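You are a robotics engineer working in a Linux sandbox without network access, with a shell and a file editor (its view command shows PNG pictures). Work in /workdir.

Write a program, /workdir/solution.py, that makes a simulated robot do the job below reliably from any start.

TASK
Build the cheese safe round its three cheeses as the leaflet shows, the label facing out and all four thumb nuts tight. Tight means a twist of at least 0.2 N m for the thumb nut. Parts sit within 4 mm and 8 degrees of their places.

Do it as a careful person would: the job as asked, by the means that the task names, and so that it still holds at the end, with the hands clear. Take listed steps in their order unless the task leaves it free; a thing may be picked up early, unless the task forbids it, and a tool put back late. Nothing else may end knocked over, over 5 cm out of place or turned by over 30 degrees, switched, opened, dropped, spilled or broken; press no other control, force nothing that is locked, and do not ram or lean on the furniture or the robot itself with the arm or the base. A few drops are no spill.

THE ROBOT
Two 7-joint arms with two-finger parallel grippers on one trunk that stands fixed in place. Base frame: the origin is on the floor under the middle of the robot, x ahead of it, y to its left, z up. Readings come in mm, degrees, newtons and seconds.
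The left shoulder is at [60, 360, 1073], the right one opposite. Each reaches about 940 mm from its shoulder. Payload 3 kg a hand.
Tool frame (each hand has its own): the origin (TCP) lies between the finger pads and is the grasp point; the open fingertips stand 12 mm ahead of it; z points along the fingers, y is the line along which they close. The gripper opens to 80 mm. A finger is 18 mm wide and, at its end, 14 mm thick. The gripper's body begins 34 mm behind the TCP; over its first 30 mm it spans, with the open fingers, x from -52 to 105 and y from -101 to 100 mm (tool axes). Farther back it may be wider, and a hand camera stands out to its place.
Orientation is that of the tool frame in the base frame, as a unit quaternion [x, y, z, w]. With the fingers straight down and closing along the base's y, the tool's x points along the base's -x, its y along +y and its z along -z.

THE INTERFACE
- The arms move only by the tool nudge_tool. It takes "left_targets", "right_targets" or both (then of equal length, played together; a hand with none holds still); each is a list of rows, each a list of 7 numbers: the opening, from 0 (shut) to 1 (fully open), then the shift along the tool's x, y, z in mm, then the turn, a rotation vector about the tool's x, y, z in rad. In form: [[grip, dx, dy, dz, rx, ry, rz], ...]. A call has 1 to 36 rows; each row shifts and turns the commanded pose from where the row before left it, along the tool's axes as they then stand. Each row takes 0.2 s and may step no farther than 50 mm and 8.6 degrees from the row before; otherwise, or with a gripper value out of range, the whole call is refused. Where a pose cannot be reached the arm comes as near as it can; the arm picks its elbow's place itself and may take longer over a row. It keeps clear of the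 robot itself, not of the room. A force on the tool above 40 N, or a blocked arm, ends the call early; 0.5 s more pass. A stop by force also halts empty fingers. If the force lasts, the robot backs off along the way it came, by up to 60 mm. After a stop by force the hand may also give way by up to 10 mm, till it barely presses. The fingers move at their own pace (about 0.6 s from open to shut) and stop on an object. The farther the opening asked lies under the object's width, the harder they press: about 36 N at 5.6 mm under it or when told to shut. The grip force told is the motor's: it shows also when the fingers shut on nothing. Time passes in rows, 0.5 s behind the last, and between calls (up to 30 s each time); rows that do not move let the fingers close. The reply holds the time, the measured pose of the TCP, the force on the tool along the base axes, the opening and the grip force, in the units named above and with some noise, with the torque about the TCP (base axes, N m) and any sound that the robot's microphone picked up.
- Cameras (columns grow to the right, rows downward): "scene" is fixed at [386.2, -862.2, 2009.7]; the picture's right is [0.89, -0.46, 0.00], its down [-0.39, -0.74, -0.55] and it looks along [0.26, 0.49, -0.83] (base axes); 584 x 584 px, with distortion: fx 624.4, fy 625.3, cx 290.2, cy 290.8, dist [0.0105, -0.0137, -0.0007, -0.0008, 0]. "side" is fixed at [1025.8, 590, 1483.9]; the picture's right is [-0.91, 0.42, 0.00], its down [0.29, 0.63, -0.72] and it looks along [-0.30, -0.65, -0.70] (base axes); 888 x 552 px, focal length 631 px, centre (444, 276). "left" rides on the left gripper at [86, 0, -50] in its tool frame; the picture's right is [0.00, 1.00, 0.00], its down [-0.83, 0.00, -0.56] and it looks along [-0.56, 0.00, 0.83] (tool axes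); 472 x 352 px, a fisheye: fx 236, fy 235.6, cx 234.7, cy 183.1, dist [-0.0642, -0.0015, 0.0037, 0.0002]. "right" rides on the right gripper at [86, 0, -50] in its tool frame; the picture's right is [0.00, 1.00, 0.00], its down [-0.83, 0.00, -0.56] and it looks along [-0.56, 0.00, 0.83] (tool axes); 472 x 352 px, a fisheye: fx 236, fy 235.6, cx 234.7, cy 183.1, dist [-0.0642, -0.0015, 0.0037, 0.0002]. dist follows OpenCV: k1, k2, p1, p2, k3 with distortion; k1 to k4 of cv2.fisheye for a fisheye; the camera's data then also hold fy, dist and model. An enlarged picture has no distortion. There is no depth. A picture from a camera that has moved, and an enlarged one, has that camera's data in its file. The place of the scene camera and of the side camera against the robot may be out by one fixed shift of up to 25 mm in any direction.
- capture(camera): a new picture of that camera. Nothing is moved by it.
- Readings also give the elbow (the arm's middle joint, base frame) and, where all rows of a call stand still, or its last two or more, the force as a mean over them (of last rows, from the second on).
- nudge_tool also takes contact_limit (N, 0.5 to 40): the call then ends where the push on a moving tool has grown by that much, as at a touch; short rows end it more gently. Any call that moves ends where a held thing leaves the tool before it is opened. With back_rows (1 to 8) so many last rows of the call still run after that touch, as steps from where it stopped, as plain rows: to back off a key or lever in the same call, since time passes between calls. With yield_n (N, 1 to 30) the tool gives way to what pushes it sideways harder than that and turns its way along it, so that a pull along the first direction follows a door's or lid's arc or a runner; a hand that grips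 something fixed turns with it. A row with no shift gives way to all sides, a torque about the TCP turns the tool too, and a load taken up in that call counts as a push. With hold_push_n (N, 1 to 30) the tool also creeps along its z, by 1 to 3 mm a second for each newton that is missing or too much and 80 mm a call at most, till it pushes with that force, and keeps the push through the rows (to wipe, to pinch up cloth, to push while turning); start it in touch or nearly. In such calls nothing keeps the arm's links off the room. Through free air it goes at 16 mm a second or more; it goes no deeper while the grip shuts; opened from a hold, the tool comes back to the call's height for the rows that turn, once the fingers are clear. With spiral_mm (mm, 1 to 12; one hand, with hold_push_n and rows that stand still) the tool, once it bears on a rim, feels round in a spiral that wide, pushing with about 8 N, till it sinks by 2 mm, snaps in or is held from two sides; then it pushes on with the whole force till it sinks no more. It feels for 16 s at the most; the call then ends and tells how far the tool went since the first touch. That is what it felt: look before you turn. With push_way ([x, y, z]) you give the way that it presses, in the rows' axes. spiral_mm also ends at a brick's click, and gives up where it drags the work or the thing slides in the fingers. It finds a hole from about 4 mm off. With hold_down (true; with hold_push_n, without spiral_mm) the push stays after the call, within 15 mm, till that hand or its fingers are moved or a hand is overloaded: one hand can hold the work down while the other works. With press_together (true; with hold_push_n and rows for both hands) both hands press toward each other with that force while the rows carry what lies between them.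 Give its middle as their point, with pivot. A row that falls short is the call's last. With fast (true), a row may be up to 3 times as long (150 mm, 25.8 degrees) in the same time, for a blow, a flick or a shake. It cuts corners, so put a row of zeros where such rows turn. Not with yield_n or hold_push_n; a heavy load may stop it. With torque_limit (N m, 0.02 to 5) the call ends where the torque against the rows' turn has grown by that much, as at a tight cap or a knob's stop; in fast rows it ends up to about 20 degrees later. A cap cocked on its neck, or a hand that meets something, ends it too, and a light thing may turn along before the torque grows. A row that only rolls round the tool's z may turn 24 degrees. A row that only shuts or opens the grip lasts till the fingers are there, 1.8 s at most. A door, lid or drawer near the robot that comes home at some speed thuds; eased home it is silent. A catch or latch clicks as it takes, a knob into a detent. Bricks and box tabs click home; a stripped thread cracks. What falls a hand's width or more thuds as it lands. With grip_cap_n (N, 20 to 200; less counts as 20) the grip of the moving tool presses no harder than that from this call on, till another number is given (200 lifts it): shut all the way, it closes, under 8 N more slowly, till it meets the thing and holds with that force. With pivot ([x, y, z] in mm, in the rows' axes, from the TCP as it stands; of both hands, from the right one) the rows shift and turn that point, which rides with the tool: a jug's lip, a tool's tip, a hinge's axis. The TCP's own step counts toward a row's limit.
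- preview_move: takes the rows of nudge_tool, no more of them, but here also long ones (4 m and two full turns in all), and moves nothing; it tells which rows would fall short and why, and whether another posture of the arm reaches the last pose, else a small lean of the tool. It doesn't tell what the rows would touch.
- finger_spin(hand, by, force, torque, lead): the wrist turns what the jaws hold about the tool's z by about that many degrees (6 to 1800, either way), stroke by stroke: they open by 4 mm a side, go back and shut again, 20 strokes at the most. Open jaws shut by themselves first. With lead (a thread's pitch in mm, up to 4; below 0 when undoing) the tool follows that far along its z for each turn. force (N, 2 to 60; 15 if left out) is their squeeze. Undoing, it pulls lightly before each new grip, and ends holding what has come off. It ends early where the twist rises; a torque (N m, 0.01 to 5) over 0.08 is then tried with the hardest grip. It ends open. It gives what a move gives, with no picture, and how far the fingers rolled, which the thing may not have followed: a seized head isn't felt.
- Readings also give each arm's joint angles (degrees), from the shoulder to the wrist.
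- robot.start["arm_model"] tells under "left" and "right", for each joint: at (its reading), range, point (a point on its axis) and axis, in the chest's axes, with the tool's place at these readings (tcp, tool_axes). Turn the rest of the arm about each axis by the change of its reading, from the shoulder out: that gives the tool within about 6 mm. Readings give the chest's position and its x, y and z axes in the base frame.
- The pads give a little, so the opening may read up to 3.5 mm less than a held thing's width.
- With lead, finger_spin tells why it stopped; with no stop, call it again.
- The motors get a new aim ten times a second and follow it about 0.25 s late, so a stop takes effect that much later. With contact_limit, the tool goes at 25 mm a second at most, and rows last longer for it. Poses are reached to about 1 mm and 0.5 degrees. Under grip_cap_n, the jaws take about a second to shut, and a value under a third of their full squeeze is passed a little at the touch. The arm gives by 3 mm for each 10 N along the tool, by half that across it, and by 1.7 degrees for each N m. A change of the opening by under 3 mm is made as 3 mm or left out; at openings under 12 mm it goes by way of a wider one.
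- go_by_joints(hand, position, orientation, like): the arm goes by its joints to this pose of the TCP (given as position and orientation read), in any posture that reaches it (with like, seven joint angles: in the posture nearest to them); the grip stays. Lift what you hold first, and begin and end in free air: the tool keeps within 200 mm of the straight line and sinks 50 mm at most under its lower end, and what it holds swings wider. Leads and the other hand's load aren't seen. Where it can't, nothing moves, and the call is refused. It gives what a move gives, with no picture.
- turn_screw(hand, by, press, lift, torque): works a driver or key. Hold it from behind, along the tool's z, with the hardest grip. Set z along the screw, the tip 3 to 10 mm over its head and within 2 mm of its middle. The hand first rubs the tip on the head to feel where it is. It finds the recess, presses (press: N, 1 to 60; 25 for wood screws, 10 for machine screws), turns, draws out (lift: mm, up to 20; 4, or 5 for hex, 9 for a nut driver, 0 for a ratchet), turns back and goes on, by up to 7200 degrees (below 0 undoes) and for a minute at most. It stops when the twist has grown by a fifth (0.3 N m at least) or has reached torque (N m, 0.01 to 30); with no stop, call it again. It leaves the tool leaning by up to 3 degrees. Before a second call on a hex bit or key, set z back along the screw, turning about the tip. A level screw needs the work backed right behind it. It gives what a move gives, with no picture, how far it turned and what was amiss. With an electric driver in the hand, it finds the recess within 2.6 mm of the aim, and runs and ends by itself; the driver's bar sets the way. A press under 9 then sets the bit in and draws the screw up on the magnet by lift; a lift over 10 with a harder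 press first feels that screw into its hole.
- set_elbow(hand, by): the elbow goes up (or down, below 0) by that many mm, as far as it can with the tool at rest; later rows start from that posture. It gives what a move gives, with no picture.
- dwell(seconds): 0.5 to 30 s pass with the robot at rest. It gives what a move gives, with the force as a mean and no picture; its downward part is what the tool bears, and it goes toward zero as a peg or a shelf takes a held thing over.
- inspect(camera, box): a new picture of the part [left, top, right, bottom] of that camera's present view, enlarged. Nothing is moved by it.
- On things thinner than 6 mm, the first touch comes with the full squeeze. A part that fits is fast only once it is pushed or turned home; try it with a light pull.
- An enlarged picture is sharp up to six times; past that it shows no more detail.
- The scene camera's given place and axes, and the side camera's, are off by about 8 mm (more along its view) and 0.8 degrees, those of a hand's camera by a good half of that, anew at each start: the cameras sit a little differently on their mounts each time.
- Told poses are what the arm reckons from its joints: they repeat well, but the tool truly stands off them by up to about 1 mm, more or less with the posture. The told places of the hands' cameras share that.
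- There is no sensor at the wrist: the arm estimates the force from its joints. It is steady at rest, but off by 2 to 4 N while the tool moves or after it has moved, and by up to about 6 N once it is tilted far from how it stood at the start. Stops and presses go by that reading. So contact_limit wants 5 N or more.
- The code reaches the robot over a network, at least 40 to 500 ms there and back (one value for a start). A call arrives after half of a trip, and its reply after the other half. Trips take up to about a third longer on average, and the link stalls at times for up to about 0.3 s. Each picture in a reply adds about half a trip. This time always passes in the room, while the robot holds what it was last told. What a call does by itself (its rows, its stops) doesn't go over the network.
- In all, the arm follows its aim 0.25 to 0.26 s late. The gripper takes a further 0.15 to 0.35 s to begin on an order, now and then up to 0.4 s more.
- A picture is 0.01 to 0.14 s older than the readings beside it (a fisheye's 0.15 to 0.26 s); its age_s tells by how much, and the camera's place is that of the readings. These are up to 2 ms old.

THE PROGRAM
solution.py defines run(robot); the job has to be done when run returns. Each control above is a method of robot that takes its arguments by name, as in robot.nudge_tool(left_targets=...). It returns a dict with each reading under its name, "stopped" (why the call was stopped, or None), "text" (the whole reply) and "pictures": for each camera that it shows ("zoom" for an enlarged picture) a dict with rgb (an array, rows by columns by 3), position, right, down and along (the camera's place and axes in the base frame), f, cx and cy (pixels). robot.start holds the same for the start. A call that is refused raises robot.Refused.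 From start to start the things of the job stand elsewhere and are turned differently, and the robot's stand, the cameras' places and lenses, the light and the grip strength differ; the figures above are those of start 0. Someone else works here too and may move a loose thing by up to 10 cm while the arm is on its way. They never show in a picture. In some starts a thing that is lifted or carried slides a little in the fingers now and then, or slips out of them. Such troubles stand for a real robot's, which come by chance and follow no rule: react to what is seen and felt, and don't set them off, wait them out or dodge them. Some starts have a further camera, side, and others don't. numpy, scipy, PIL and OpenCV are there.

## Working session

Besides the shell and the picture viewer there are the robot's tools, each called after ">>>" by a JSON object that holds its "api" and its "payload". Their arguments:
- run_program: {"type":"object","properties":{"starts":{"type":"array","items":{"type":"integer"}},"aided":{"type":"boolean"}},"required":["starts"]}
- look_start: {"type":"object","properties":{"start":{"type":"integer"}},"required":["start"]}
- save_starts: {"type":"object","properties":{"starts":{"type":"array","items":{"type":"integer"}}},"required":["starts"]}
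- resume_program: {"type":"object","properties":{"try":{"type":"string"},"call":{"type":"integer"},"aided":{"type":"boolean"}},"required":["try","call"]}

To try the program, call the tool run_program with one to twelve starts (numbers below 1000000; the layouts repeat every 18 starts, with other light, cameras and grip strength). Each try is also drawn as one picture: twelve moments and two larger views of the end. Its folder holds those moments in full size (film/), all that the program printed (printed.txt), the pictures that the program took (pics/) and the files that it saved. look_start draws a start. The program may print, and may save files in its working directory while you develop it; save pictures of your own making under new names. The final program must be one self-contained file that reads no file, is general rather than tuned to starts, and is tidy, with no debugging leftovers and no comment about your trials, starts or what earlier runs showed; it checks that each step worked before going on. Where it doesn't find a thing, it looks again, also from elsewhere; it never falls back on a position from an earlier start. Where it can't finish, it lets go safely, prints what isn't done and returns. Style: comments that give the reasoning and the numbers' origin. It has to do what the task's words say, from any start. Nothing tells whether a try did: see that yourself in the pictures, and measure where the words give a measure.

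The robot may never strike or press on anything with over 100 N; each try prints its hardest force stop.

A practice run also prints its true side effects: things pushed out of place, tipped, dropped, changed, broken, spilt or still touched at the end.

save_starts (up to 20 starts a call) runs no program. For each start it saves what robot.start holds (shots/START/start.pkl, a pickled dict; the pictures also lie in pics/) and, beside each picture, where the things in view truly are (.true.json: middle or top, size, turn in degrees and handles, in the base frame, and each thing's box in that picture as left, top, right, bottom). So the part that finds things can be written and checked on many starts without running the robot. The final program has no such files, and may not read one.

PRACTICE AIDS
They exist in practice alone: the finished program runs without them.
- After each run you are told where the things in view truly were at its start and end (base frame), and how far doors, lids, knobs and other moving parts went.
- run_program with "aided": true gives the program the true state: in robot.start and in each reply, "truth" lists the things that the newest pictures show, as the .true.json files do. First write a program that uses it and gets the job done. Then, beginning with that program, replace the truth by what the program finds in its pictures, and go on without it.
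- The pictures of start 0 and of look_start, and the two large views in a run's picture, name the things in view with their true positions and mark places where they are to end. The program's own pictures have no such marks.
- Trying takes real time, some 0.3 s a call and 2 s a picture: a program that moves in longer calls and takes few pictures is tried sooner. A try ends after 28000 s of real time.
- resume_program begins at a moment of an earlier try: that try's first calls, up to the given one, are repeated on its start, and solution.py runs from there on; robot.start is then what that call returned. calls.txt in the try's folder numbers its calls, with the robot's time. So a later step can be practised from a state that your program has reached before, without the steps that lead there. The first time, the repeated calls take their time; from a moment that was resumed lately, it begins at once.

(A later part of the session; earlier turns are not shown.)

```bash
cd /workdir; cat dev/arms.py dev/bench.py
```

```text
# ----------------------------------------------------------------------------
# The arms
# ----------------------------------------------------------------------------

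class Mishap(Exception):
    """Something did not go as planned; the step looks again and starts over."""


def tool_pose(x, y, z, yaw, tilt=0.0, lean=0.0):
    """Fingers down with the camera's side heading to `yaw`, then tilted about
    the tool's y and leaned about its x. These six numbers are a 'stance'."""
    return placed(x, y, z, yaw) @ turn("x", 180) @ turn("y", tilt) @ turn("x", lean)


class Arm:
    def __init__(self, name, start):
        self.name, self.side = name, 1 if name == "left" else -1
        self.shoulder = np.array([60.0, 360.0 * self.side, 1073.0])
        self.rest = tool_pose(480, 420 * self.side, 1060, 180)
        self.held = self.grip = None
        self.opening = 80.0         # as asked; `width` is as measured
        self.read(start)
        self.camera = Camera(name, start["pictures"][name], self.pose)

    def read(self, reply, rows=None):
        """`aim` is the commanded pose, from which the next rows count. The tool sticks and slips
        about it by 0.4 mm at random, so after rows that ran through, a reading corrects it only in part."""
        axes = Rotation.from_quat(reply[self.name + "_orientation"]).as_matrix()
        self.pose = frame(reply[self.name + "_position"], axes)
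        self.width = reply[self.name + "_gripper_width"]
        self.squeeze = reply[self.name + "_grip_force"]
        self.force = np.array(reply[self.name + "_contact_force"])
        if rows is None:
            self.aim = self.pose
        else:
            for row in rows:
                self.aim = self.aim @ from_step(np.array(row[1:]))
            self.aim = between(self.aim, self.pose, 0.25 if np.abs(self.force).max() < 4 else 0.0)

    def pinches(self, grip):
        """Is something of the grip's width between the fingers? The pads give by up to 3.5 mm."""
        return grip.width - 4.5 < self.width < grip.width + 2.5 and self.squeeze > 2

    def easy_yaw(self, place):
        """The middle of the 310 degrees that the wrist can turn through there."""
        x, y = np.asarray(place)[:2] - self.shoulder[:2]
        return 180 + np.degrees(np.arctan2(y, x)) - 45 * self.side

    def twist(self, pose):
        return wrap(yaw_of(pose) - self.easy_yaw(pose[:3, 3]))

    def stance(self, pose):
        _, pitch, roll = Rotation.from_matrix(pose[:3, :3]).as_euler("ZYX", degrees=True)
        return np.r_[pose[:3, 3], self.easy_yaw(pose[:3, 3]) + self.twist(pose), -pitch, wrap(roll - 180)]

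    def spare_reach(self, places, fingers=-UP):
        """From the arm model: the wrist's middle lies 207 mm behind the TCP and
        88 mm aside, and stays within 719 mm of the shoulder."""
        wrist = places - 207 * fingers - self.shoulder
        return 719 - np.hypot(wrist @ fingers, np.linalg.norm(np.cross(wrist, fingers), axis=-1) - 88)

    def reaches(self, pose, spare=8.0):
        return self.spare_reach(pose[:3, 3], pose[:3, 2]) >= spare and abs(self.twist(pose)) < 145

    def route(self, poses, step, degrees):
        """Poses from here through the given ones, no more than a step apart."""
        route, stance = [self.aim], self.stance(self.aim)
        for pose in poses:
            way = self.stance(pose) - stance
            count = int(np.ceil(max(np.linalg.norm(way[:3]) / step, np.linalg.norm(way[3:]) / degrees, 1e-6)))
            route += [tool_pose(*(stance + way * (i + 1) / count)) for i in range(count)]
            stance = stance + way
        return route

    def rows(self, poses, step, degrees=8.0):
        route = self.route(poses, step, degrees)
        return [[self.opening / 80, *map(float, to_step(inverse(a) @ b))] for a, b in zip(route, route[1:])]

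    def still(self, count):
        return [[self.opening / 80] + [0.0] * 6] * count


class Rig:
    """Moves and pictures; keeps the arms' readings up to date."""

    def __init__(self, robot):
        self.robot = robot
        self.left, self.right = self.arms = Arm("left", robot.start), Arm("right", robot.start)

    def play(self, rows, **options):
        """Play {arm: rows} together. Returns why they were stopped, if they were."""
        count = max(map(len, rows.values()))
        for first in range(0, count, 36):
            now = {arm: (own + arm.still(count - len(own)))[first:first + 36] for arm, own in rows.items()}
            reply = self.robot.nudge_tool(**{arm.name + "_targets": own for arm, own in now.items()}, **options)
            for arm, own in now.items():
                arm.read(reply, None if reply["stopped"] else own)
            if reply["stopped"]:
                return reply["stopped"]
        return None

    def move(self, routes, step=45.0, settle=0):
        """Move {arm: poses} through free air; `settle` still rows let the arms come to rest."""
        stopped = self.play({arm: arm.rows(poses, step) + arm.still(settle) for arm, poses in routes.items()})
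        if stopped:
            raise Mishap(stopped)
        for arm, poses in routes.items():
            distance, angle = gap(arm.pose, poses[-1])
            if distance > 6 or angle > 3:
                raise Mishap(f"the {arm.name} arm ended {distance:.0f} mm and {angle:.0f} degrees off its aim")

    def picture(self, arm):
        picture = self.robot.capture(camera=arm.name)["pictures"][arm.name]
        return View(picture, arm.camera, arm.width)

    def enlarged(self, arm, points, margin=6.0):
        """An enlarged picture round these points and `margin` mm more, or None if they are out of view."""
        lens = arm.camera.lens
        seen = apply(inverse(arm.pose @ arm.camera.mount), points)
        seen = seen[seen[:, 2] > np.cos(np.radians(52)) * np.linalg.norm(seen, axis=1)]
        if not len(seen):
            return None
        pixels = to_pixels(lens, seen)
        border = margin * lens["f"] / np.linalg.norm(seen, axis=1)[:, None]
        low, high = (pixels - border).min(0), (pixels + border).max(0)
        # Six times is the most that shows more detail: a box of 472 / 6 pixels.
        half = np.maximum((high - low) / 2, 39)
        size = np.array([472, 352])
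        box = np.r_[np.maximum((low + high) / 2 - half, 0), np.minimum((low + high) / 2 + half, size)]
        if (box[2:] - box[:2]).min() < 20:
            return None
        picture = self.robot.inspect(camera=arm.name, box=[int(b) for b in box])["pictures"]["zoom"]
        return View(picture, arm.camera, arm.width)


# ----------------------------------------------------------------------------
# The bench: what stands where, and moving among it
# ----------------------------------------------------------------------------

class Failure(Exception):
    """The job cannot go on."""


def nearest_box(points, boxes, most):
    """The least distance from the points to the boxes, below 0 if one lies inside, `most` at most."""
    points = points[((points > boxes[:, 0].min(0) - most) & (points < boxes[:, 1].max(0) + most)).all(1)]
    outside = np.maximum(boxes[:, 0] - points[:, None], points[:, None] - boxes[:, 1])
    return (np.linalg.norm(np.maximum(outside, 0), axis=2) + np.minimum(outside.max(2), 0)).min(initial=most)


def clearance(tool, opening, cloud, held=None):
    """How near the hand, and what it holds, come to the cloud's points (up to 25 mm)."""
    least = nearest_box(apply(inverse(tool), cloud), hand_boxes(opening), 25.0)
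    if held:
        least = nearest_box(apply(inverse(tool @ held.pose), cloud), held.shape.bulk, least)
    return least


def raised(pose, height):
    return shift(z=height) @ pose


def freedom(part):
    if part.hand:
        return GRIPPED if len(part.shape.boxes) else GRIPPED_ROUND
    return STANDING if len(part.shape.boxes) else STANDING_ROUND


def attitudes(kind):
    """The ways in which a loose part may rest, over a pose on the table."""
    if "panel" in kind:
        return [shift(z=STAND_FLOOR), shift()]
    return [shift(z=SLATE_TOP), shift()] if "cheese" in kind else [shift()]


# Stances (x, y, z, yaw) of the left and right hand for a look round the table.
# They are high above everything, and far enough apart in yaw to tell a shift
# of the camera on its hand from a shift of what it sees.
LOOK_ROUND = [((590, 250, 1080, 180), (610, -260, 1080, 180)),
              ((660, -20, 1020, 180), (740, -330, 1010, 110)),
              ((720, 90, 1010, 90), (680, -480, 1010, 180)),
              ((720, 330, 1010, 110), (760, -330, 1010, 270))]


class Grip:
    """A way to hold a part: the tool's pose in the part's frame, the part's width
    there, and how far the fingertips go down beside it."""

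    def __init__(self, pose, width, depth, hover=45.0, drawback=0.0, settled=None, shut=0.0):
        self.pose, self.width, self.depth, self.hover, self.drawback = pose, width, depth, hover, drawback
        self.opening, self.shut = width + 13, shut
        self.settled = pose if settled is None else settled     # once the pads have lined the part up


class Bench(Rig):
    def __init__(self, robot):
        super().__init__(robot)
        self.parts = []

    def other(self, arm):
        return self.left if arm is self.right else self.right

    def all_of(self, *kinds):
        return [part for part in self.parts if part.kind in kinds]

    def pose_of(self, part):
        return getattr(self, part.hand).pose @ part.pose if part.hand else part.pose

    def in_room(self, arm=None):
        """The parts that stand free, and the one that this arm holds."""
        return [part for part in self.parts if part.hand in (None, arm and arm.name)]

    def cloud(self, without=()):
        return np.vstack([apply(p.pose, p.shape.skin) for p in self.in_room() if p not in without])

    def overlaps(self, part):
        points = apply(inverse(part.pose), self.cloud([part, *self.all_of("stand")]))
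        return nearest_box(points, part.shape.bulk, 1.0) < -2.5

    # -- looking

    def best_views(self, part, views, count=3):
        """The views that show the part largest."""
        def size(view):
            seen = apply(view.seen_pose(part), part.shape.skin[::5])
            return (view.shows(seen) * view.lens["f"] ** 0.5 / np.linalg.norm(seen, axis=1) ** 2).sum()
        return sorted(views, key=size)[-count:]

    def find(self, kind, views, count=1, area=TABLE_AREA, attitude=np.eye(4)):
        """Up to `count` parts of this kind that aren't known yet; they join the known ones."""
        found = []
        for pose in candidates(views, SHAPES[kind], *area, count + 8, attitude):
            part = Part(kind, pose)
            if len(found) == count or self.overlaps(part):
                continue
            sigma = freedom(part) if tilt_of(attitude) < 1 else LYING
            reach = 14 if "panel" in kind else 6     # a panel's top says little about where it ends
            support = fit(self.best_views(part, views), {part: sigma}, self.in_room(), reach)[part]
            if support > 0.4 and not self.overlaps(part):
                found.append(part)
                self.parts.append(part)
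        return found

    def look(self, arm, parts, spots=None, reach=6.0, freedoms=()):
        """Enlarge each of the parts (or the given spots) and fit their poses.
        Returns the parts that are not there; their poses stay as they were."""
        spots = spots or [apply(self.pose_of(part), part.shape.skin) for part in parts]
        views = [view for view in (self.enlarged(arm, spot, reach + 4) for spot in spots) if view]
        before = {part: part.pose for part in parts}
        for part in parts:
            if not part.hand and tilt_of(part.pose) < 1:
                part.pose = placed(*part.place, yaw_of(part.pose))
        support = fit(views, {part: freedom(part) for part in parts} | dict(freedoms), self.in_room(arm), reach)
        missing = [part for part in parts if support[part] < 0.45]
        for part in missing:
            part.pose = before[part]
        return missing

    # -- moving

    def way(self, arm, goal, cloud):
        """Straight there if that is clear, else up, across and down, no higher than need be."""
        def clear(poses):
            return all(clearance(pose, arm.opening, cloud, arm.held) > 12 for pose in poses)

        if gap(arm.pose, goal)[0] < 15 or clear(arm.route([goal], 12, 8)):
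            return [goal]
        for height in np.arange(max(arm.aim[2, 3], goal[2, 3]), 1150, 15):
            up, over = raised(arm.aim, height - arm.aim[2, 3]), raised(goal, height - goal[2, 3])
            across = arm.route([up, over], 12, 8)[len(arm.route([up], 12, 8)) - 1:]
            if clear(across):
                break
        return [up, over, goal]

    def travel(self, arm, goal, opening=None, make_room=True):
        """Go there over whatever stands between, while the other arm gets out of the way."""
        if opening is not None:
            arm.opening = opening
        goals, other = {arm: goal}, self.other(arm)
        if make_room and not other.held and gap(other.pose, other.rest)[0] > 20:
            goals[other] = other.rest
        cloud = self.cloud()
        self.move({mover: self.way(mover, aim, cloud) for mover, aim in goals.items()}, settle=1)

    def feel(self, arm, goal, limit=7.0):
        """Go slowly to the goal and stop at a touch. Returns how far before the goal that came, 0 if none did."""
        stopped = self.play({arm: arm.rows([goal], 5.0) + arm.still(1)}, contact_limit=limit)
        if stopped and "as much as was asked" not in stopped:
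            raise Mishap(stopped)
        return gap(arm.pose, goal)[0] if stopped else 0.0

    def set_opening(self, arm, opening):
        arm.opening = opening
        self.play({arm: arm.still(1)})

    # -- taking and leaving

    def best_grip(self, arm, part, grips):
        """The grip with most room for the fingers and least turn of the wrist; None if none will do."""
        cloud, best, least = self.cloud([part]), None, np.inf
        for grip in grips:
            tool = part.pose @ grip.pose
            if arm.reaches(tool) and grip.drawback < least:
                room = clearance(tool, grip.opening, cloud)
                cost = grip.drawback + 40 / max(room, 0.1) + abs(arm.twist(tool)) / 90
                if room > 1.5 and cost < least:
                    best, least = grip, cost
        return best

    def approach(self, arm, part, grips):
        """Look at the part from just above it, again if it isn't where it was; then
        bring the open fingers round it. Returns the grip, or None if this arm has none."""
        for _ in range(5):
            grip = self.best_grip(arm, part, grips)
            if grip is None:
                return None
            self.travel(arm, part.pose @ grip.pose @ shift(z=-grip.hover), grip.opening)
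            before = part.pose
            if self.look(arm, [part]):
                self.search(part)
            elif gap(before, part.pose)[0] < 8 and self.best_grip(arm, part, [grip]):
                self.reach_round(arm, part.pose @ grip.pose, grip)
                return grip
        raise Mishap(f"the {part.kind} can't be made out from close by")

    def reach_round(self, arm, goal, grip):
        self.move({arm: [goal @ shift(z=-grip.depth - 5)]})
        if self.feel(arm, goal) > 2.5:
            self.move({arm: [goal @ shift(z=-grip.hover)]})
            raise Mishap("the fingers met something on their way round a part")

    def close_on(self, arm, part, grip):
        """Shut the fingers and check by their opening that the part is between them."""
        self.set_opening(arm, grip.shut)
        if not arm.pinches(grip):
            width = arm.width
            self.set_opening(arm, grip.opening)
            self.move({arm: [arm.pose @ shift(z=-grip.hover)]})
            raise Mishap(f"the fingers stopped at {width:.0f} mm, not on the {part.kind}")
        # The pads line the part up across them; along them it stays where it was.
        off = to_step(inverse(arm.pose) @ part.pose @ grip.pose) * (1, 0, 1, 0, 1, 0)
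        part.pose, part.hand = from_step(off) @ inverse(grip.settled), arm.name
        arm.held, arm.grip = part, grip

    def take(self, arm, part, grips):
        grip = self.approach(arm, part, grips)
        if grip:
            self.close_on(arm, part, grip)
        return grip

    def leave(self, arm):
        """From now on the held part counts as standing where it is."""
        part, arm.held = arm.held, None
        part.pose, part.hand = arm.pose @ part.pose, None

    def let_go(self, arm):
        if arm.held:
            self.leave(arm)
        self.set_opening(arm, arm.grip.opening)
        self.move({arm: [arm.aim @ shift(z=-arm.grip.hover)]}, settle=1)

    def lift(self, arm, height):
        self.move({arm: [raised(arm.aim, height)]}, step=20)

    def tool_for(self, arm, pose, height=0.0):
        """Where the tool has to be for the held part to be this high over a pose."""
        return raised(pose, height) @ inverse(arm.held.pose)

    def put_down(self, arm, pose):
        """Stand the held part on the table."""
        part = arm.held
        self.travel(arm, self.tool_for(arm, pose, 15))
        self.check_hold(arm)
        self.move({arm: [self.tool_for(arm, pose, 6)]})
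        self.feel(arm, self.tool_for(arm, pose, -0.7))
        self.let_go(arm)
        part.pose = pose
        if self.look(arm, [part]):
            self.search(part)

    def check_hold(self, arm, sigma=None):
        """See how the part sits in the fingers now. Returns by how many degrees it has swung."""
        part, before = arm.held, arm.held.pose
        view = self.enlarged(arm, apply(self.pose_of(part), part.shape.skin), 16)
        if fit_held(view, part, freedom(part) if sigma is None else sigma, self.in_room(arm)) < 0.45:
            part.pose = before
            raise Mishap(f"the {part.kind} doesn't sit in the fingers as it did")
        return gap(before, part.pose)[1]

    def free_spot(self, arm):
        """A place on the table for the held part that both arms reach, well clear of other things."""
        spots = lattice((590, -220, TABLE), (760, 80, TABLE), 10)
        hover = spots + UP * (arm.grip.pose[2, 3] + 45)
        spare = np.minimum(self.left.spare_reach(hover), self.right.spare_reach(hover))
        room = cKDTree(self.cloud()[:, :2]).query(spots[:, :2])[0]
        spot = spots[np.argmax(np.where(spare > 15, np.minimum(room, 65) + spare / 100, -1))]
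        return min((placed(*spot, yaw) for yaw in range(0, 360, 15)),
                   key=lambda pose: abs(arm.twist(self.tool_for(arm, pose))))

    # -- things that are not where they were

    def views_round(self, place):
        """Three pictures of a place from high above, by the nearer arm."""
        arm = min(self.arms, key=lambda arm: np.linalg.norm(place - arm.shoulder))
        views = []
        for twist in (-100, 0, 100):
            yaw = arm.easy_yaw(place) + twist
            pose = tool_pose(*place[:2], 1010, yaw) @ shift(50)
            while not arm.reaches(pose, 20):
                pose[:2, 3] += 0.03 * (arm.shoulder - place)[:2]
            self.travel(arm, pose, 80)
            views.append(self.picture(arm))
        return views

    def views_of_table(self):
        views = []
        for stances in LOOK_ROUND:
            cloud = self.cloud()
            for arm in self.arms:
                arm.opening = 80
            self.move({arm: self.way(arm, tool_pose(*stance), cloud) for arm, stance in zip(self.arms, stances)},
                      settle=2)
            views += [self.picture(arm) for arm in self.arms]
        return views

    def search(self, part):
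        """Look round the part's last place, then over the whole table."""
        place, views = part.place.copy(), []
        for more, area in ((lambda: self.views_round(place), (place[:2] - 140, place[:2] + 140)),
                           (self.views_of_table, TABLE_AREA)):
            views += more()
            self.parts.remove(part)
            found = next(filter(None, (self.find(part.kind, views, 1, area, a) for a in attitudes(part.kind))), None)
            if found:
                self.parts.remove(found[0])
                part.pose = nearest_turn(found[0].pose, yaw_of(part.pose), part.shape.period)
            self.parts.append(part)
            if found:
                return
        raise Failure(f"the {part.kind} is not to be found")

    def withdraw(self, arm):
        """Rise gently until the hand and its load are clear of everything."""
        cloud, height = self.cloud(), 0
        while height < 200 and clearance(raised(arm.aim, height), arm.opening, cloud, arm.held) < 12:
            height += 5
        if height:
            self.feel(arm, raised(arm.aim, height), limit=12.0)

    def recover(self):
        """After a mishap: get clear, and look for whatever has left the fingers."""
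        self.play({arm: arm.still(2) for arm in self.arms})
        lost = []
        for arm in self.arms:
            if arm.held and not arm.pinches(arm.grip):
                lost.append(arm.held)
                self.leave(arm)
                lost[-1].pose = placed(*lost[-1].place[:2], TABLE, yaw_of(lost[-1].pose))
            if not arm.held and arm.grip and arm.opening < arm.grip.opening:
                self.set_opening(arm, arm.grip.opening)
            self.withdraw(arm)
        for part in lost:
            self.search(part)
```

```bash
cd /workdir; cat dev/builder.py
```

```text
# ----------------------------------------------------------------------------
# Grips
# ----------------------------------------------------------------------------

def roof_grips():
    """By the handle. Where the arm is too short for that the hand leans; the light roof turns with the pads."""
    return [Grip(tool_pose(0, 0, 27, yaw, 0, lean), 16, 19, hover=70, drawback=abs(lean),
                 settled=tool_pose(0, 0, 27, yaw))
            for lean in (0, 3, -3, 6, -6, 9, -9, 12, -12) for yaw in (0, 180)]


def rim_grips():
    """One finger in the base's recess, one outside its long edge. Off the middle,
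    away from the camera's side, so that the camera clears the rod."""
    return [Grip(tool_pose(-side * along, 69.7 * edge, 27.5, 90 - 90 * side), 46.6, 5, hover=60)
            for along in (15, 22, 30) for side in (-1, 1) for edge in (-1, 1)]


def rack_grips():
    """By an end bar, 11 mm towards the camera, so that the rod passes between the hand's body and the camera."""
    return [Grip(tool_pose(82 * end, 11 * side, 25.5, 90 * side), 8, 15, hover=70)
            for end in (-1, 1) for side in (-1, 1)]


def cheese_grips(kind):
    """Low down, where the cone is nearly upright too, and a little towards the rack's
    middle, which keeps the hand's body off the rods. A cheese is round, so the
    hand may come from any side; squarely across the slate is best."""
    height, width = {"goat cheese": (15, 44.8), "washed cheese": (16, 44), "ashed cheese": (17, 42)}[kind]
    depth = SHAPES[kind].high[2] - height + 12
    return [Grip(turn("z", about) @ pose, width, depth, hover=depth + 25, drawback=abs(about) / 10, settled=pose,
                 shut=width - 3.5)
            for about in range(-90, 90, 15)
            for pose in (tool_pose(-3 * np.sign(CHEESES[kind]), 0, height, yaw) for yaw in (0, 180))]


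def post_grips():
    """At the very top, so that the hand's body stays 7 mm over the rod when the post is home."""
    return [Grip(tool_pose(0, 0, POST_HEIGHT - 5, yaw), 26, 17) for yaw in (0, 90, 180, 270)]


def corner_grips(panel):
    """A top corner, with the hand tilted back in the panel's plane. That reaches
    farther, and leaves the top rail free for the other hand."""
    half = panel.shape.high[0]
    return [Grip(tool_pose(end * (half - inward), 0, PANEL_HEIGHT - 0.8 * inward, 90 - 90 * end, -tilt), 6,
                 1.3 * inward + 12, drawback=(12 - inward) + abs(tilt - 45) / 5)
            for end in (-1, 1) for inward in (12, 9, 6) for tilt in (35, 45, 55, 65)]


def rail_grip(panel, end):
    """The top rail, upright, so near one end that the camera looks down on that end's face."""
    return Grip(tool_pose(end * (panel.shape.high[0] - 42), 0, PANEL_HEIGHT - 5, 90 - 90 * end), 6, 17)


def nut_grips():
    """The fingertips end 2 mm over the nut's underside."""
    return [Grip(tool_pose(0, 0, 14, yaw), 25, 16, settled=tool_pose(0, 0, 14, 0)) for yaw in range(0, 360, 15)]


# ----------------------------------------------------------------------------
# Sliding the base
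# ----------------------------------------------------------------------------

def slide_route(start, obstacles, grip, arm, goal_cost):
    """The base's poses on the cheapest way to a good goal, on a lattice of 10 mm
    and 5 degrees. goal_cost takes a function that carries a point of the base to
    all poses of the lattice, and their yaws."""
    low, high = np.array(TABLE_AREA)
    free = np.pad(np.ones((high - low) // 2, np.uint8), 1)

    def cells(points):
        return tuple(np.moveaxis(((points[..., :2] - low) / 2 + 1).astype(int).clip(0, np.array(free.shape) - 1), -1, 0))

    free[cells(obstacles)] = 0
    room_map = 2 * cv2.distanceTransform(free, cv2.DIST_L2, 5)
    steps = np.stack(np.meshgrid(np.arange(-30, 11), np.arange(-55, 11), np.arange(-9, 10), indexing="ij"), -1)
    x, y, yaws = np.moveaxis(steps * (10, 10, 5) + (*start[:2, 3], yaw_of(start)), -1, 0)
    cos, sin = np.cos(np.radians(yaws)), np.sin(np.radians(yaws))

    def carried(point):
        return np.stack([x + cos * point[0] - sin * point[1], y + sin * point[0] + cos * point[1],
                         np.full(x.shape, TABLE + point[2])], -1)

    fingers = apply(grip.pose, corners((-9, -grip.opening / 2 - 14, 0), (9, grip.opening / 2 + 14, 0)))
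    outline = np.vstack([along_edges(rectangle(118, 93, 0), 12)[0], corners((-118, -93, 0), (118, 93, 0)), fingers])
    room = np.min([room_map[cells(carried(point))] for point in outline], 0)
    toll = np.where((room > 3) & (arm.spare_reach(carried(grip.pose[:3, 3])) > 6), 1 + 150 / room.clip(3) ** 2, np.inf)
    number = np.arange(toll.size).reshape(toll.shape)
    first = number[(steps == 0).all(-1)][0]
    toll.flat[first] = 1
    inner = np.argwhere(np.isfinite(toll))
    links = []
    for move in lattice((-1, -1, -1), (1, 1, 1), 1).astype(int):
        a, b = tuple(inner.T), tuple((inner + move).clip(0, np.array(toll.shape) - 1).T)
        links.append(np.column_stack([number[a], number[b], 10 * np.linalg.norm(move) * toll[b]]))
    links = np.vstack(links)
    links = links[np.isfinite(links[:, 2]) & (links[:, 0] != links[:, 1])]
    graph = coo_matrix((links[:, 2], links[:, :2].T.astype(int)), shape=(toll.size,) * 2)
    cost, before = dijkstra(graph, indices=first, return_predecessors=True)
    cost = cost + np.where(room > 8, goal_cost(carried, yaws), np.inf).ravel()
    if not np.isfinite(cost.min()):
        raise Failure("there is no way to slide the base to where the arm can work on it")
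    route = [cost.argmin()]
    while route[-1] != first:
        route.append(before[route[-1]])
    return [placed(x.flat[i], y.flat[i], TABLE, yaws.flat[i]) for i in route[::-1]]


# ----------------------------------------------------------------------------
# The job
# ----------------------------------------------------------------------------

CHEESES = {"goat cheese": -52, "ashed cheese": 0, "washed cheese": 52}     # along the rack, as the leaflet shows
PANELS = ("labelled panel", "long panel", "short panel")
# Each panel with the rods that it stands between, its own x running from the
# first to the second. The front is the base's -y side, and so is the label's.
WALLS = [("long panel", ((-95, 70), (95, 70))), ("short panel", ((95, -70), (95, 70))),
         ("short panel", ((-95, -70), (-95, 70))), ("labelled panel", ((-95, -70), (95, -70)))]
HAND_OVER = (560, -20, TABLE + 50)      # where the left hand holds a panel out for the right one
POST_YAWS = {(-95, -70): 0, (95, -70): 90, (95, 70): 180, (-95, 70): 270}     # both grooves face along the walls


class Builder(Bench):
    def steps(self):
        steps = [("look round", self.survey), ("clear the roof out of the way", self.park_roof),
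                 ("bring the base within reach", self.fetch_base), ("rack", self.fit_rack),
                 ("slide the base to the work place", self.slide_to_work)]
        steps += [(kind, partial(self.set_cheese, kind)) for kind in CHEESES]
        steps += [(f"post {i + 1}", partial(self.set_post, rod)) for i, rod in enumerate(RODS)]
        steps += [(kind, partial(self.set_panel, kind, rods)) for kind, rods in WALLS]
        steps += [("roof", self.set_roof)]
        steps += [(f"nut {i + 1}", partial(self.set_nut, rod)) for i, rod in enumerate(RODS)]
        return steps

    def carry_out(self, step):
        """A step takes up from wherever its part is, so after a mishap it can simply be begun again."""
        for attempt in range(6):
            try:
                if attempt:
                    self.recover()
                return step()
            except Mishap as mishap:
                print(f"Starting the step again: {mishap}.")
        raise Failure("it went wrong six times")

    def stand_down(self):
        pass

    @property
    def base(self):
        return self.all_of("base")[0]

    def built(self):
        return [part for part in self.parts if part.seat is not None]

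    def follow_base(self):
        for part in self.built():
            part.pose = self.base.pose @ part.seat

    # -- step 0: what is where

    def survey(self):
        views, sightings = [], []
        for stances in LOOK_ROUND:
            self.move({arm: [tool_pose(*stance)] for arm, stance in zip(self.arms, stances)}, settle=2)
            views += [self.picture(arm) for arm in self.arms]
            if not self.parts:
                for view in views:
                    learn_table_tone(view)
                for kind in ("base", "roof"):
                    pose = candidates(views[1:], SHAPES[kind], *TABLE_AREA, 1)[0]
                    self.parts.append(Part(kind, nearest_turn(pose, -90, 180)))
            for view in views[-2:]:
                for part in self.parts:
                    seen = apply(view.seen_pose(part), part.shape.points)
                    if view.shows(seen).mean() > 0.7 and np.linalg.norm(seen, axis=1).mean() < 520:
                        arm = getattr(self, view.camera.hand)
                        sightings.append(sighting(self.enlarged(arm, apply(part.pose, part.shape.points), 15), part))
        sightings = calibrate(filter(None, sightings))
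        for kind, count, foot in [("rack", 1, 0), ("slate", 1, 0), *[(cheese, 1, SLATE_TOP) for cheese in CHEESES],
                                  ("post", 4, 0), ("nut", 4, 0), ("labelled panel", 1, STAND_FLOOR),
                                  ("long panel", 1, STAND_FLOOR)]:
            if len(self.find(kind, views, count, attitude=shift(z=foot))) < count:
                raise Failure(f"a {kind} is not to be found")
        # The short panels, half hidden, stand in the stand's two inner slots; each is looked at again before use.
        first, last = self.all_of(*PANELS)
        last.pose = nearest_turn(last.pose, yaw_of(first.pose), 180)
        self.parts += [Part("short panel", between(first.pose, last.pose, share)) for share in (1 / 3, 2 / 3)]
        for cheese in self.all_of(*CHEESES):
            cheese.pose = nearest_turn(placed(*cheese.place, yaw_of(self.all_of("slate")[0].pose)), -90, 180)
        self.parts += [Part("stand", panel.pose @ shift(z=-STAND_FLOOR)) for panel in self.all_of(*PANELS)]

    # -- step 1: the base, where the right arm reaches all four rods

    def park_roof(self):
        """The base has to pass where the roof lies. The roof waits at the table's
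        right end, crosswise, with its middle 60 mm inside the edge."""
        arm, roof = self.right, self.all_of("roof")[0]
        if not self.take(arm, roof, roof_grips()):
            raise Failure("the roof is out of reach")
        self.lift(arm, 30)
        cloud = self.cloud()
        spots = [placed(x, TABLE_AREA[0][1] + 60, TABLE, yaw) for x in range(680, 780, 30) for yaw in (0, 180)]
        self.put_down(arm, max(spots, key=lambda spot: clearance(self.tool_for(arm, spot), 16, cloud, roof)
                               - abs(arm.twist(self.tool_for(arm, spot))) / 5))

    def slide_base(self, grip, goal_cost):
        """With the fingers shut on the base or its rack."""
        arm, base = self.right, self.base
        route = slide_route(base.pose, self.cloud([base, *self.built()]), grip, arm, goal_cost)
        hold = inverse(base.pose) @ arm.aim
        self.move({arm: [pose @ hold for pose in route[:0:-2][::-1]]}, step=30, settle=1)
        base.pose = arm.pose @ inverse(hold)
        base.pose = placed(*base.place[:2], TABLE, yaw_of(base.pose))
        self.follow_base()

    def rack_seat_grips(self, spare):
        """The rack's grips that the arm can also keep at the base."""
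        return [grip for grip in rack_grips()
                if self.right.reaches(self.base.pose @ shift(z=FLOOR) @ grip.pose, spare)]

    def fetch_base(self):
        arm, base = self.right, self.base

        def goal_cost(carried, yaws):
            spare = np.max([arm.spare_reach(carried(grip.pose[:3, 3])) for grip in rack_grips()], 0)
            return np.where(spare > 35, 0, np.inf)

        for _ in range(3):
            if self.rack_seat_grips(20):
                return
            grip = self.take(arm, base, rim_grips())
            if not grip:
                raise Failure("the base is out of reach")
            self.leave(arm)
            self.slide_base(grip, goal_cost)
            self.let_go(arm)
            if self.look(arm, [base]):
                self.search(base)
        raise Failure("the base doesn't come along")

    # -- setting parts in

    def check_base(self, arm):
        if self.look(arm, [self.base]):
            raise Mishap("the base isn't where it was")
        self.follow_base()

    def loose(self, kind):
        return [part for part in self.all_of(kind) if part.seat is None]

    def fetch(self, kind, grips):
        """Get a part of this kind into the right hand. The left one passes on, over the table, what lies too far."""
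        for _ in range(5):
            if self.right.held:
                return self.right.held
            if self.left.held:
                self.put_down(self.left, self.free_spot(self.left))
            choices = [(arm, part) for arm in (self.right, self.left) for part in self.loose(kind)
                       if self.best_grip(arm, part, grips)]
            if not choices:
                raise Failure(f"no {kind} can be taken where it stands")
            arm, part = choices[0]
            if self.take(arm, part, grips):
                self.lift(arm, 15)
        raise Mishap(f"no {kind} came to hand")

    def bring_over(self, seat, height, see_base=True):
        """Hold the part `height` mm over its seat, by pictures of how it sits in the fingers and of the base."""
        arm = self.right
        for _ in range(3):
            self.travel(arm, self.tool_for(arm, self.base.pose @ seat, height))
            before = self.tool_for(arm, self.base.pose @ seat)
            self.check_hold(arm)
            if see_base:
                self.check_base(arm)
            distance, angle = gap(before, self.tool_for(arm, self.base.pose @ seat))
            if distance < 3 and angle < 2:
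                return

    def lower(self, arm, target, height):
        """Slide the held part down its guides."""
        if self.feel(arm, self.tool_for(arm, target, height)) > 2.5:
            raise Mishap(f"the {arm.held.kind} sticks on its way down")

    def release(self, seat, viewpoint=None):
        """Let go, and see that the part has stayed in its seat; from a second side, if in doubt."""
        arm, part = self.right, self.right.held
        self.let_go(arm)
        viewpoint = arm.aim if viewpoint is None else viewpoint
        for pose in (viewpoint, raised(viewpoint, 110) @ turn("z", 50 * np.sign(arm.twist(viewpoint)))):
            if gap(arm.aim, pose)[0] > 1:
                self.travel(arm, pose)
            part.pose = self.base.pose @ seat
            sigma = SEATED if len(part.shape.boxes) else STANDING_ROUND
            missing = self.look(arm, [part], freedoms={part: sigma})
            distance, angle = gap(part.pose, self.base.pose @ seat)
            if not missing and distance < 3 and angle < 6:
                part.seat = placed(*(inverse(self.base.pose) @ part.pose)[:2, 3], seat[2, 3],
                                   yaw_of(part.pose) - yaw_of(self.base.pose))
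                return self.follow_base()
        raise Mishap(f"the {part.kind} doesn't sit right")

    def ease_in(self, target, above, below):
        """Lower the held part from `above` to `below` mm over the target. Where it lands on a rim
        instead, the hand feels that or the part swings in the fingers: try again a little to the side."""
        arm = self.right
        for dx, dy in [(0, 0), (0, 0), (1, 0), (-1, 0), (0, 1), (0, -1), (1, 1), (-1, -1), (1, -1), (-1, 1)]:
            aim = target @ shift(0.8 * dx, 0.8 * dy)
            self.move({arm: [self.tool_for(arm, aim, above)]}, settle=1)
            touched, hold = self.feel(arm, self.tool_for(arm, aim, below)) > 2.5, arm.held.pose
            swung = not touched and self.check_hold(arm, SWUNG) > 1.5
            arm.held.pose = hold
            if not touched and not swung:
                return
            self.lift(arm, above - below + 8)
            self.check_hold(arm)
        raise Mishap(f"the {arm.held.kind} doesn't go in")

    # -- step 2: the rack

    def fit_rack(self):
        arm, rack = self.right, self.all_of("rack")[0]
        if not arm.held:
            rack.pose = nearest_turn(rack.pose, yaw_of(self.base.pose), 180)
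        self.fetch("rack", self.rack_seat_grips(15))
        seat = shift(z=FLOOR)
        self.bring_over(seat, ROD_TOP)
        self.move({arm: [self.tool_for(arm, self.base.pose @ seat, 19)]}, step=25, settle=1)
        self.check_hold(arm)
        self.check_base(arm)
        self.ease_in(self.base.pose @ seat, 9, -0.5)
        self.release(seat)

    def slide_to_work(self):
        arm, rack = self.right, self.all_of("rack")[0]

        def goal_cost(carried, yaws):
            spare = np.min([arm.spare_reach(carried((*rod, ROD_TOP + POST_HEIGHT))) for rod in RODS], 0)
            return np.where(spare > 25, 4 * np.abs(wrap(yaws + 90)) + 3 * np.maximum(80 - spare, 0), np.inf)

        grip = self.take(arm, rack, rack_grips())
        if not grip:
            raise Failure("the rack's bar is out of reach")
        self.leave(arm)
        self.slide_base(Grip(shift(z=FLOOR) @ grip.pose, grip.width, grip.depth), goal_cost)
        self.let_go(arm)
        self.lift(arm, 100)
        self.check_base(arm)

    # -- step 3: the cheeses

    def set_cheese(self, kind):
        arm, seat = self.right, shift(CHEESES[kind], 0, FLOOR + SLAT_TOP)
        self.fetch(kind, cheese_grips(kind))
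        self.bring_over(seat, 20)
        self.move({arm: [self.tool_for(arm, self.base.pose @ seat, 6)]})
        self.feel(arm, self.tool_for(arm, self.base.pose @ seat, -0.5))
        self.release(seat)

    # -- step 4: the posts

    def set_post(self, rod):
        arm, seat = self.right, placed(*rod, FLOOR, POST_YAWS[rod])
        self.fetch("post", [grip for grip in post_grips() if abs(arm.twist(self.base.pose @ seat @ grip.pose)) < 135])
        mouth = ROD_TOP - FLOOR
        self.bring_over(seat, mouth + 14)
        target = self.base.pose @ seat
        self.ease_in(target, mouth + 4, mouth - 8)
        self.lower(arm, target, 9)
        self.ease_in(target, 9, -0.5)
        self.release(seat)

    # -- steps 5 and 6: the panels

    def post_on(self, rod):
        return min(self.all_of("post"), key=lambda post: np.linalg.norm(post.place - apply(self.base.pose, (*rod, 0))))

    def panel_seat(self, rods):
        """Between the grooves as they are: a post has about 1 mm of play on its rod."""
        a, b = np.array(rods, float)
        ends = []
        for rod, inward in zip(rods, (b - a, a - b)):
            seat = self.post_on(rod).seat
            axis = max(seat[:2, :2].T, key=lambda axis: axis @ inward)
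            ends.append(seat[:2, 3] + 10 * axis)
        along = ends[1] - ends[0]
        return placed(*np.mean(ends, 0), DECK, np.degrees(np.arctan2(along[1], along[0])))

    def measure_posts(self, rods):
        arm, posts = self.right, [self.post_on(rod) for rod in rods]
        tops = [apply(post.pose, post.shape.skin[post.shape.skin[:, 2] > POST_HEIGHT - 20]) for post in posts]
        if self.look(arm, posts, tops, reach=4):
            raise Mishap("a post isn't where it was")
        for post in posts:
            post.seat = inverse(self.base.pose) @ post.pose

    def hand_over(self, panel):
        """The left hand holds the panel out, far end to the right, just over the table;
        the right one looks at its face and at its end, and takes it by the top rail."""
        left, right = self.left, self.right
        end = -np.sign(left.grip.pose[0, 3])
        grip = rail_grip(panel, end)
        self.travel(left, self.tool_for(left, placed(*HAND_OVER, -90 * end)))
        self.leave(left)
        try:
            above = panel.pose @ grip.pose @ shift(z=-grip.hover)
            views = []
            for pose in (above @ shift(65, 25, -30) @ turn("z", 65), above):
                self.travel(right, pose, grip.opening, make_room=False)
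                views.append(self.enlarged(right, apply(panel.pose, panel.shape.skin), 10))
            if fit(views, {panel: HELD_OUT}, self.in_room(), 16, (3, 2, 1.2, 0.8, 0.6))[panel] < 0.4:
                raise Mishap(f"the {panel.kind} can't be made out in the left hand")
            self.reach_round(right, panel.pose @ grip.pose, grip)
            self.close_on(right, panel, grip)
        except Mishap:
            panel.pose, panel.hand, left.held = inverse(left.pose) @ panel.pose, left.name, panel
            raise
        self.let_go(left)

    def set_panel(self, kind, rods):
        left, right = self.left, self.right
        if not right.held:
            panel = left.held or min(self.loose(kind), key=lambda part: np.linalg.norm(part.place - left.shoulder))
            if not left.held:
                if not self.take(left, panel, corner_grips(panel)):
                    raise Failure(f"the {kind} can't be taken from its stand")
                self.feel(left, raised(left.aim, 32))
            self.hand_over(panel)
        if kind != "labelled panel":
            rods = min((rods, rods[::-1]), key=lambda rods: abs(
                right.twist(self.tool_for(right, self.base.pose @ self.panel_seat(rods)))))
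        mouth = EAVES - DECK
        # Right over its slot the panel would hide one of the posts.
        seat = self.panel_seat(rods)
        aside = shift(*(-45 if kind == "labelled panel" else 45) * seat[:2, 3] / np.linalg.norm(seat[:2, 3])) @ seat
        self.bring_over(aside, mouth + 36)
        self.measure_posts(rods)
        seat = self.panel_seat(rods)
        self.bring_over(seat, mouth + 14, see_base=False)
        target = self.base.pose @ seat
        self.ease_in(target, mouth + 4, mouth - 10)
        self.lower(right, target, -0.5)
        outward = np.degrees(np.arctan2(*(target[:2, 3] - self.base.place[:2])[::-1]))
        faces = [tool_pose(*target[:2, 3], TABLE + ROD_TOP + 40, outward + aside) for aside in (0, 30, -30, 50, -50)]
        self.release(seat, next(pose for pose in faces if abs(right.twist(pose)) < 125))

    # -- step 7: the roof

    def set_roof(self):
        arm, seat = self.right, shift(z=EAVES)
        mouth = ROD_TOP - EAVES
        if not arm.held:
            # The held roof hides everything, so the rods are looked at first, from where the hand will be.
            self.travel(arm, self.base.pose @ tool_pose(0, 0, ROD_TOP + 90, 0), 80)
            self.check_base(arm)
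        self.fetch("roof", roof_grips())
        seat = min((seat, seat @ turn("z", 180)),
                   key=lambda seat: abs(arm.twist(self.tool_for(arm, self.base.pose @ seat))))
        self.bring_over(seat, mouth + 14, see_base=False)
        target = self.base.pose @ seat
        self.ease_in(target, mouth + 4, mouth - 8)
        self.lower(arm, target, -0.5)
        self.release(seat)

    # -- step 8: the nuts

    def set_nut(self, rod):
        arm = self.right
        nut = self.fetch("nut", nut_grips())
        tip = Part("rod tip", self.base.pose @ shift(*rod, ROD_TOP))
        seat = placed(*rod, ROD_TOP, arm.easy_yaw(tip.place) + 60 - yaw_of(self.base.pose))
        self.bring_over(seat, 18, see_base=False)
        if self.look(arm, [tip], reach=3):
            raise Mishap("the rod's tip isn't where it should be")
        target = placed(*tip.place, yaw_of(self.base.pose @ seat))
        self.move({arm: [self.tool_for(arm, target, 4)]}, settle=1)
        self.robot.note("touch", self.feel(arm, self.tool_for(arm, target, -6), 5.0), self.pose_of(nut)[:3, 3] - tip.place)
        for _ in range(5):
            reply = self.robot.finger_spin(hand=arm.name, by=1800, force=15, torque=0.3, lead=1.0)
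            arm.read(reply)
            self.robot.note("SPIN", reply["stopped"], arm.stance(arm.pose), {k: v for k, v in reply.items() if k[:4] not in ("left", "ches", "text", "pict")}, reply["text"][:400])
            if arm.pose[2, 3] < TABLE + EAVES + 10 + 14.5:
                break
        arm.opening = 38
        self.release(placed(*rod, EAVES + 10, 0))
```

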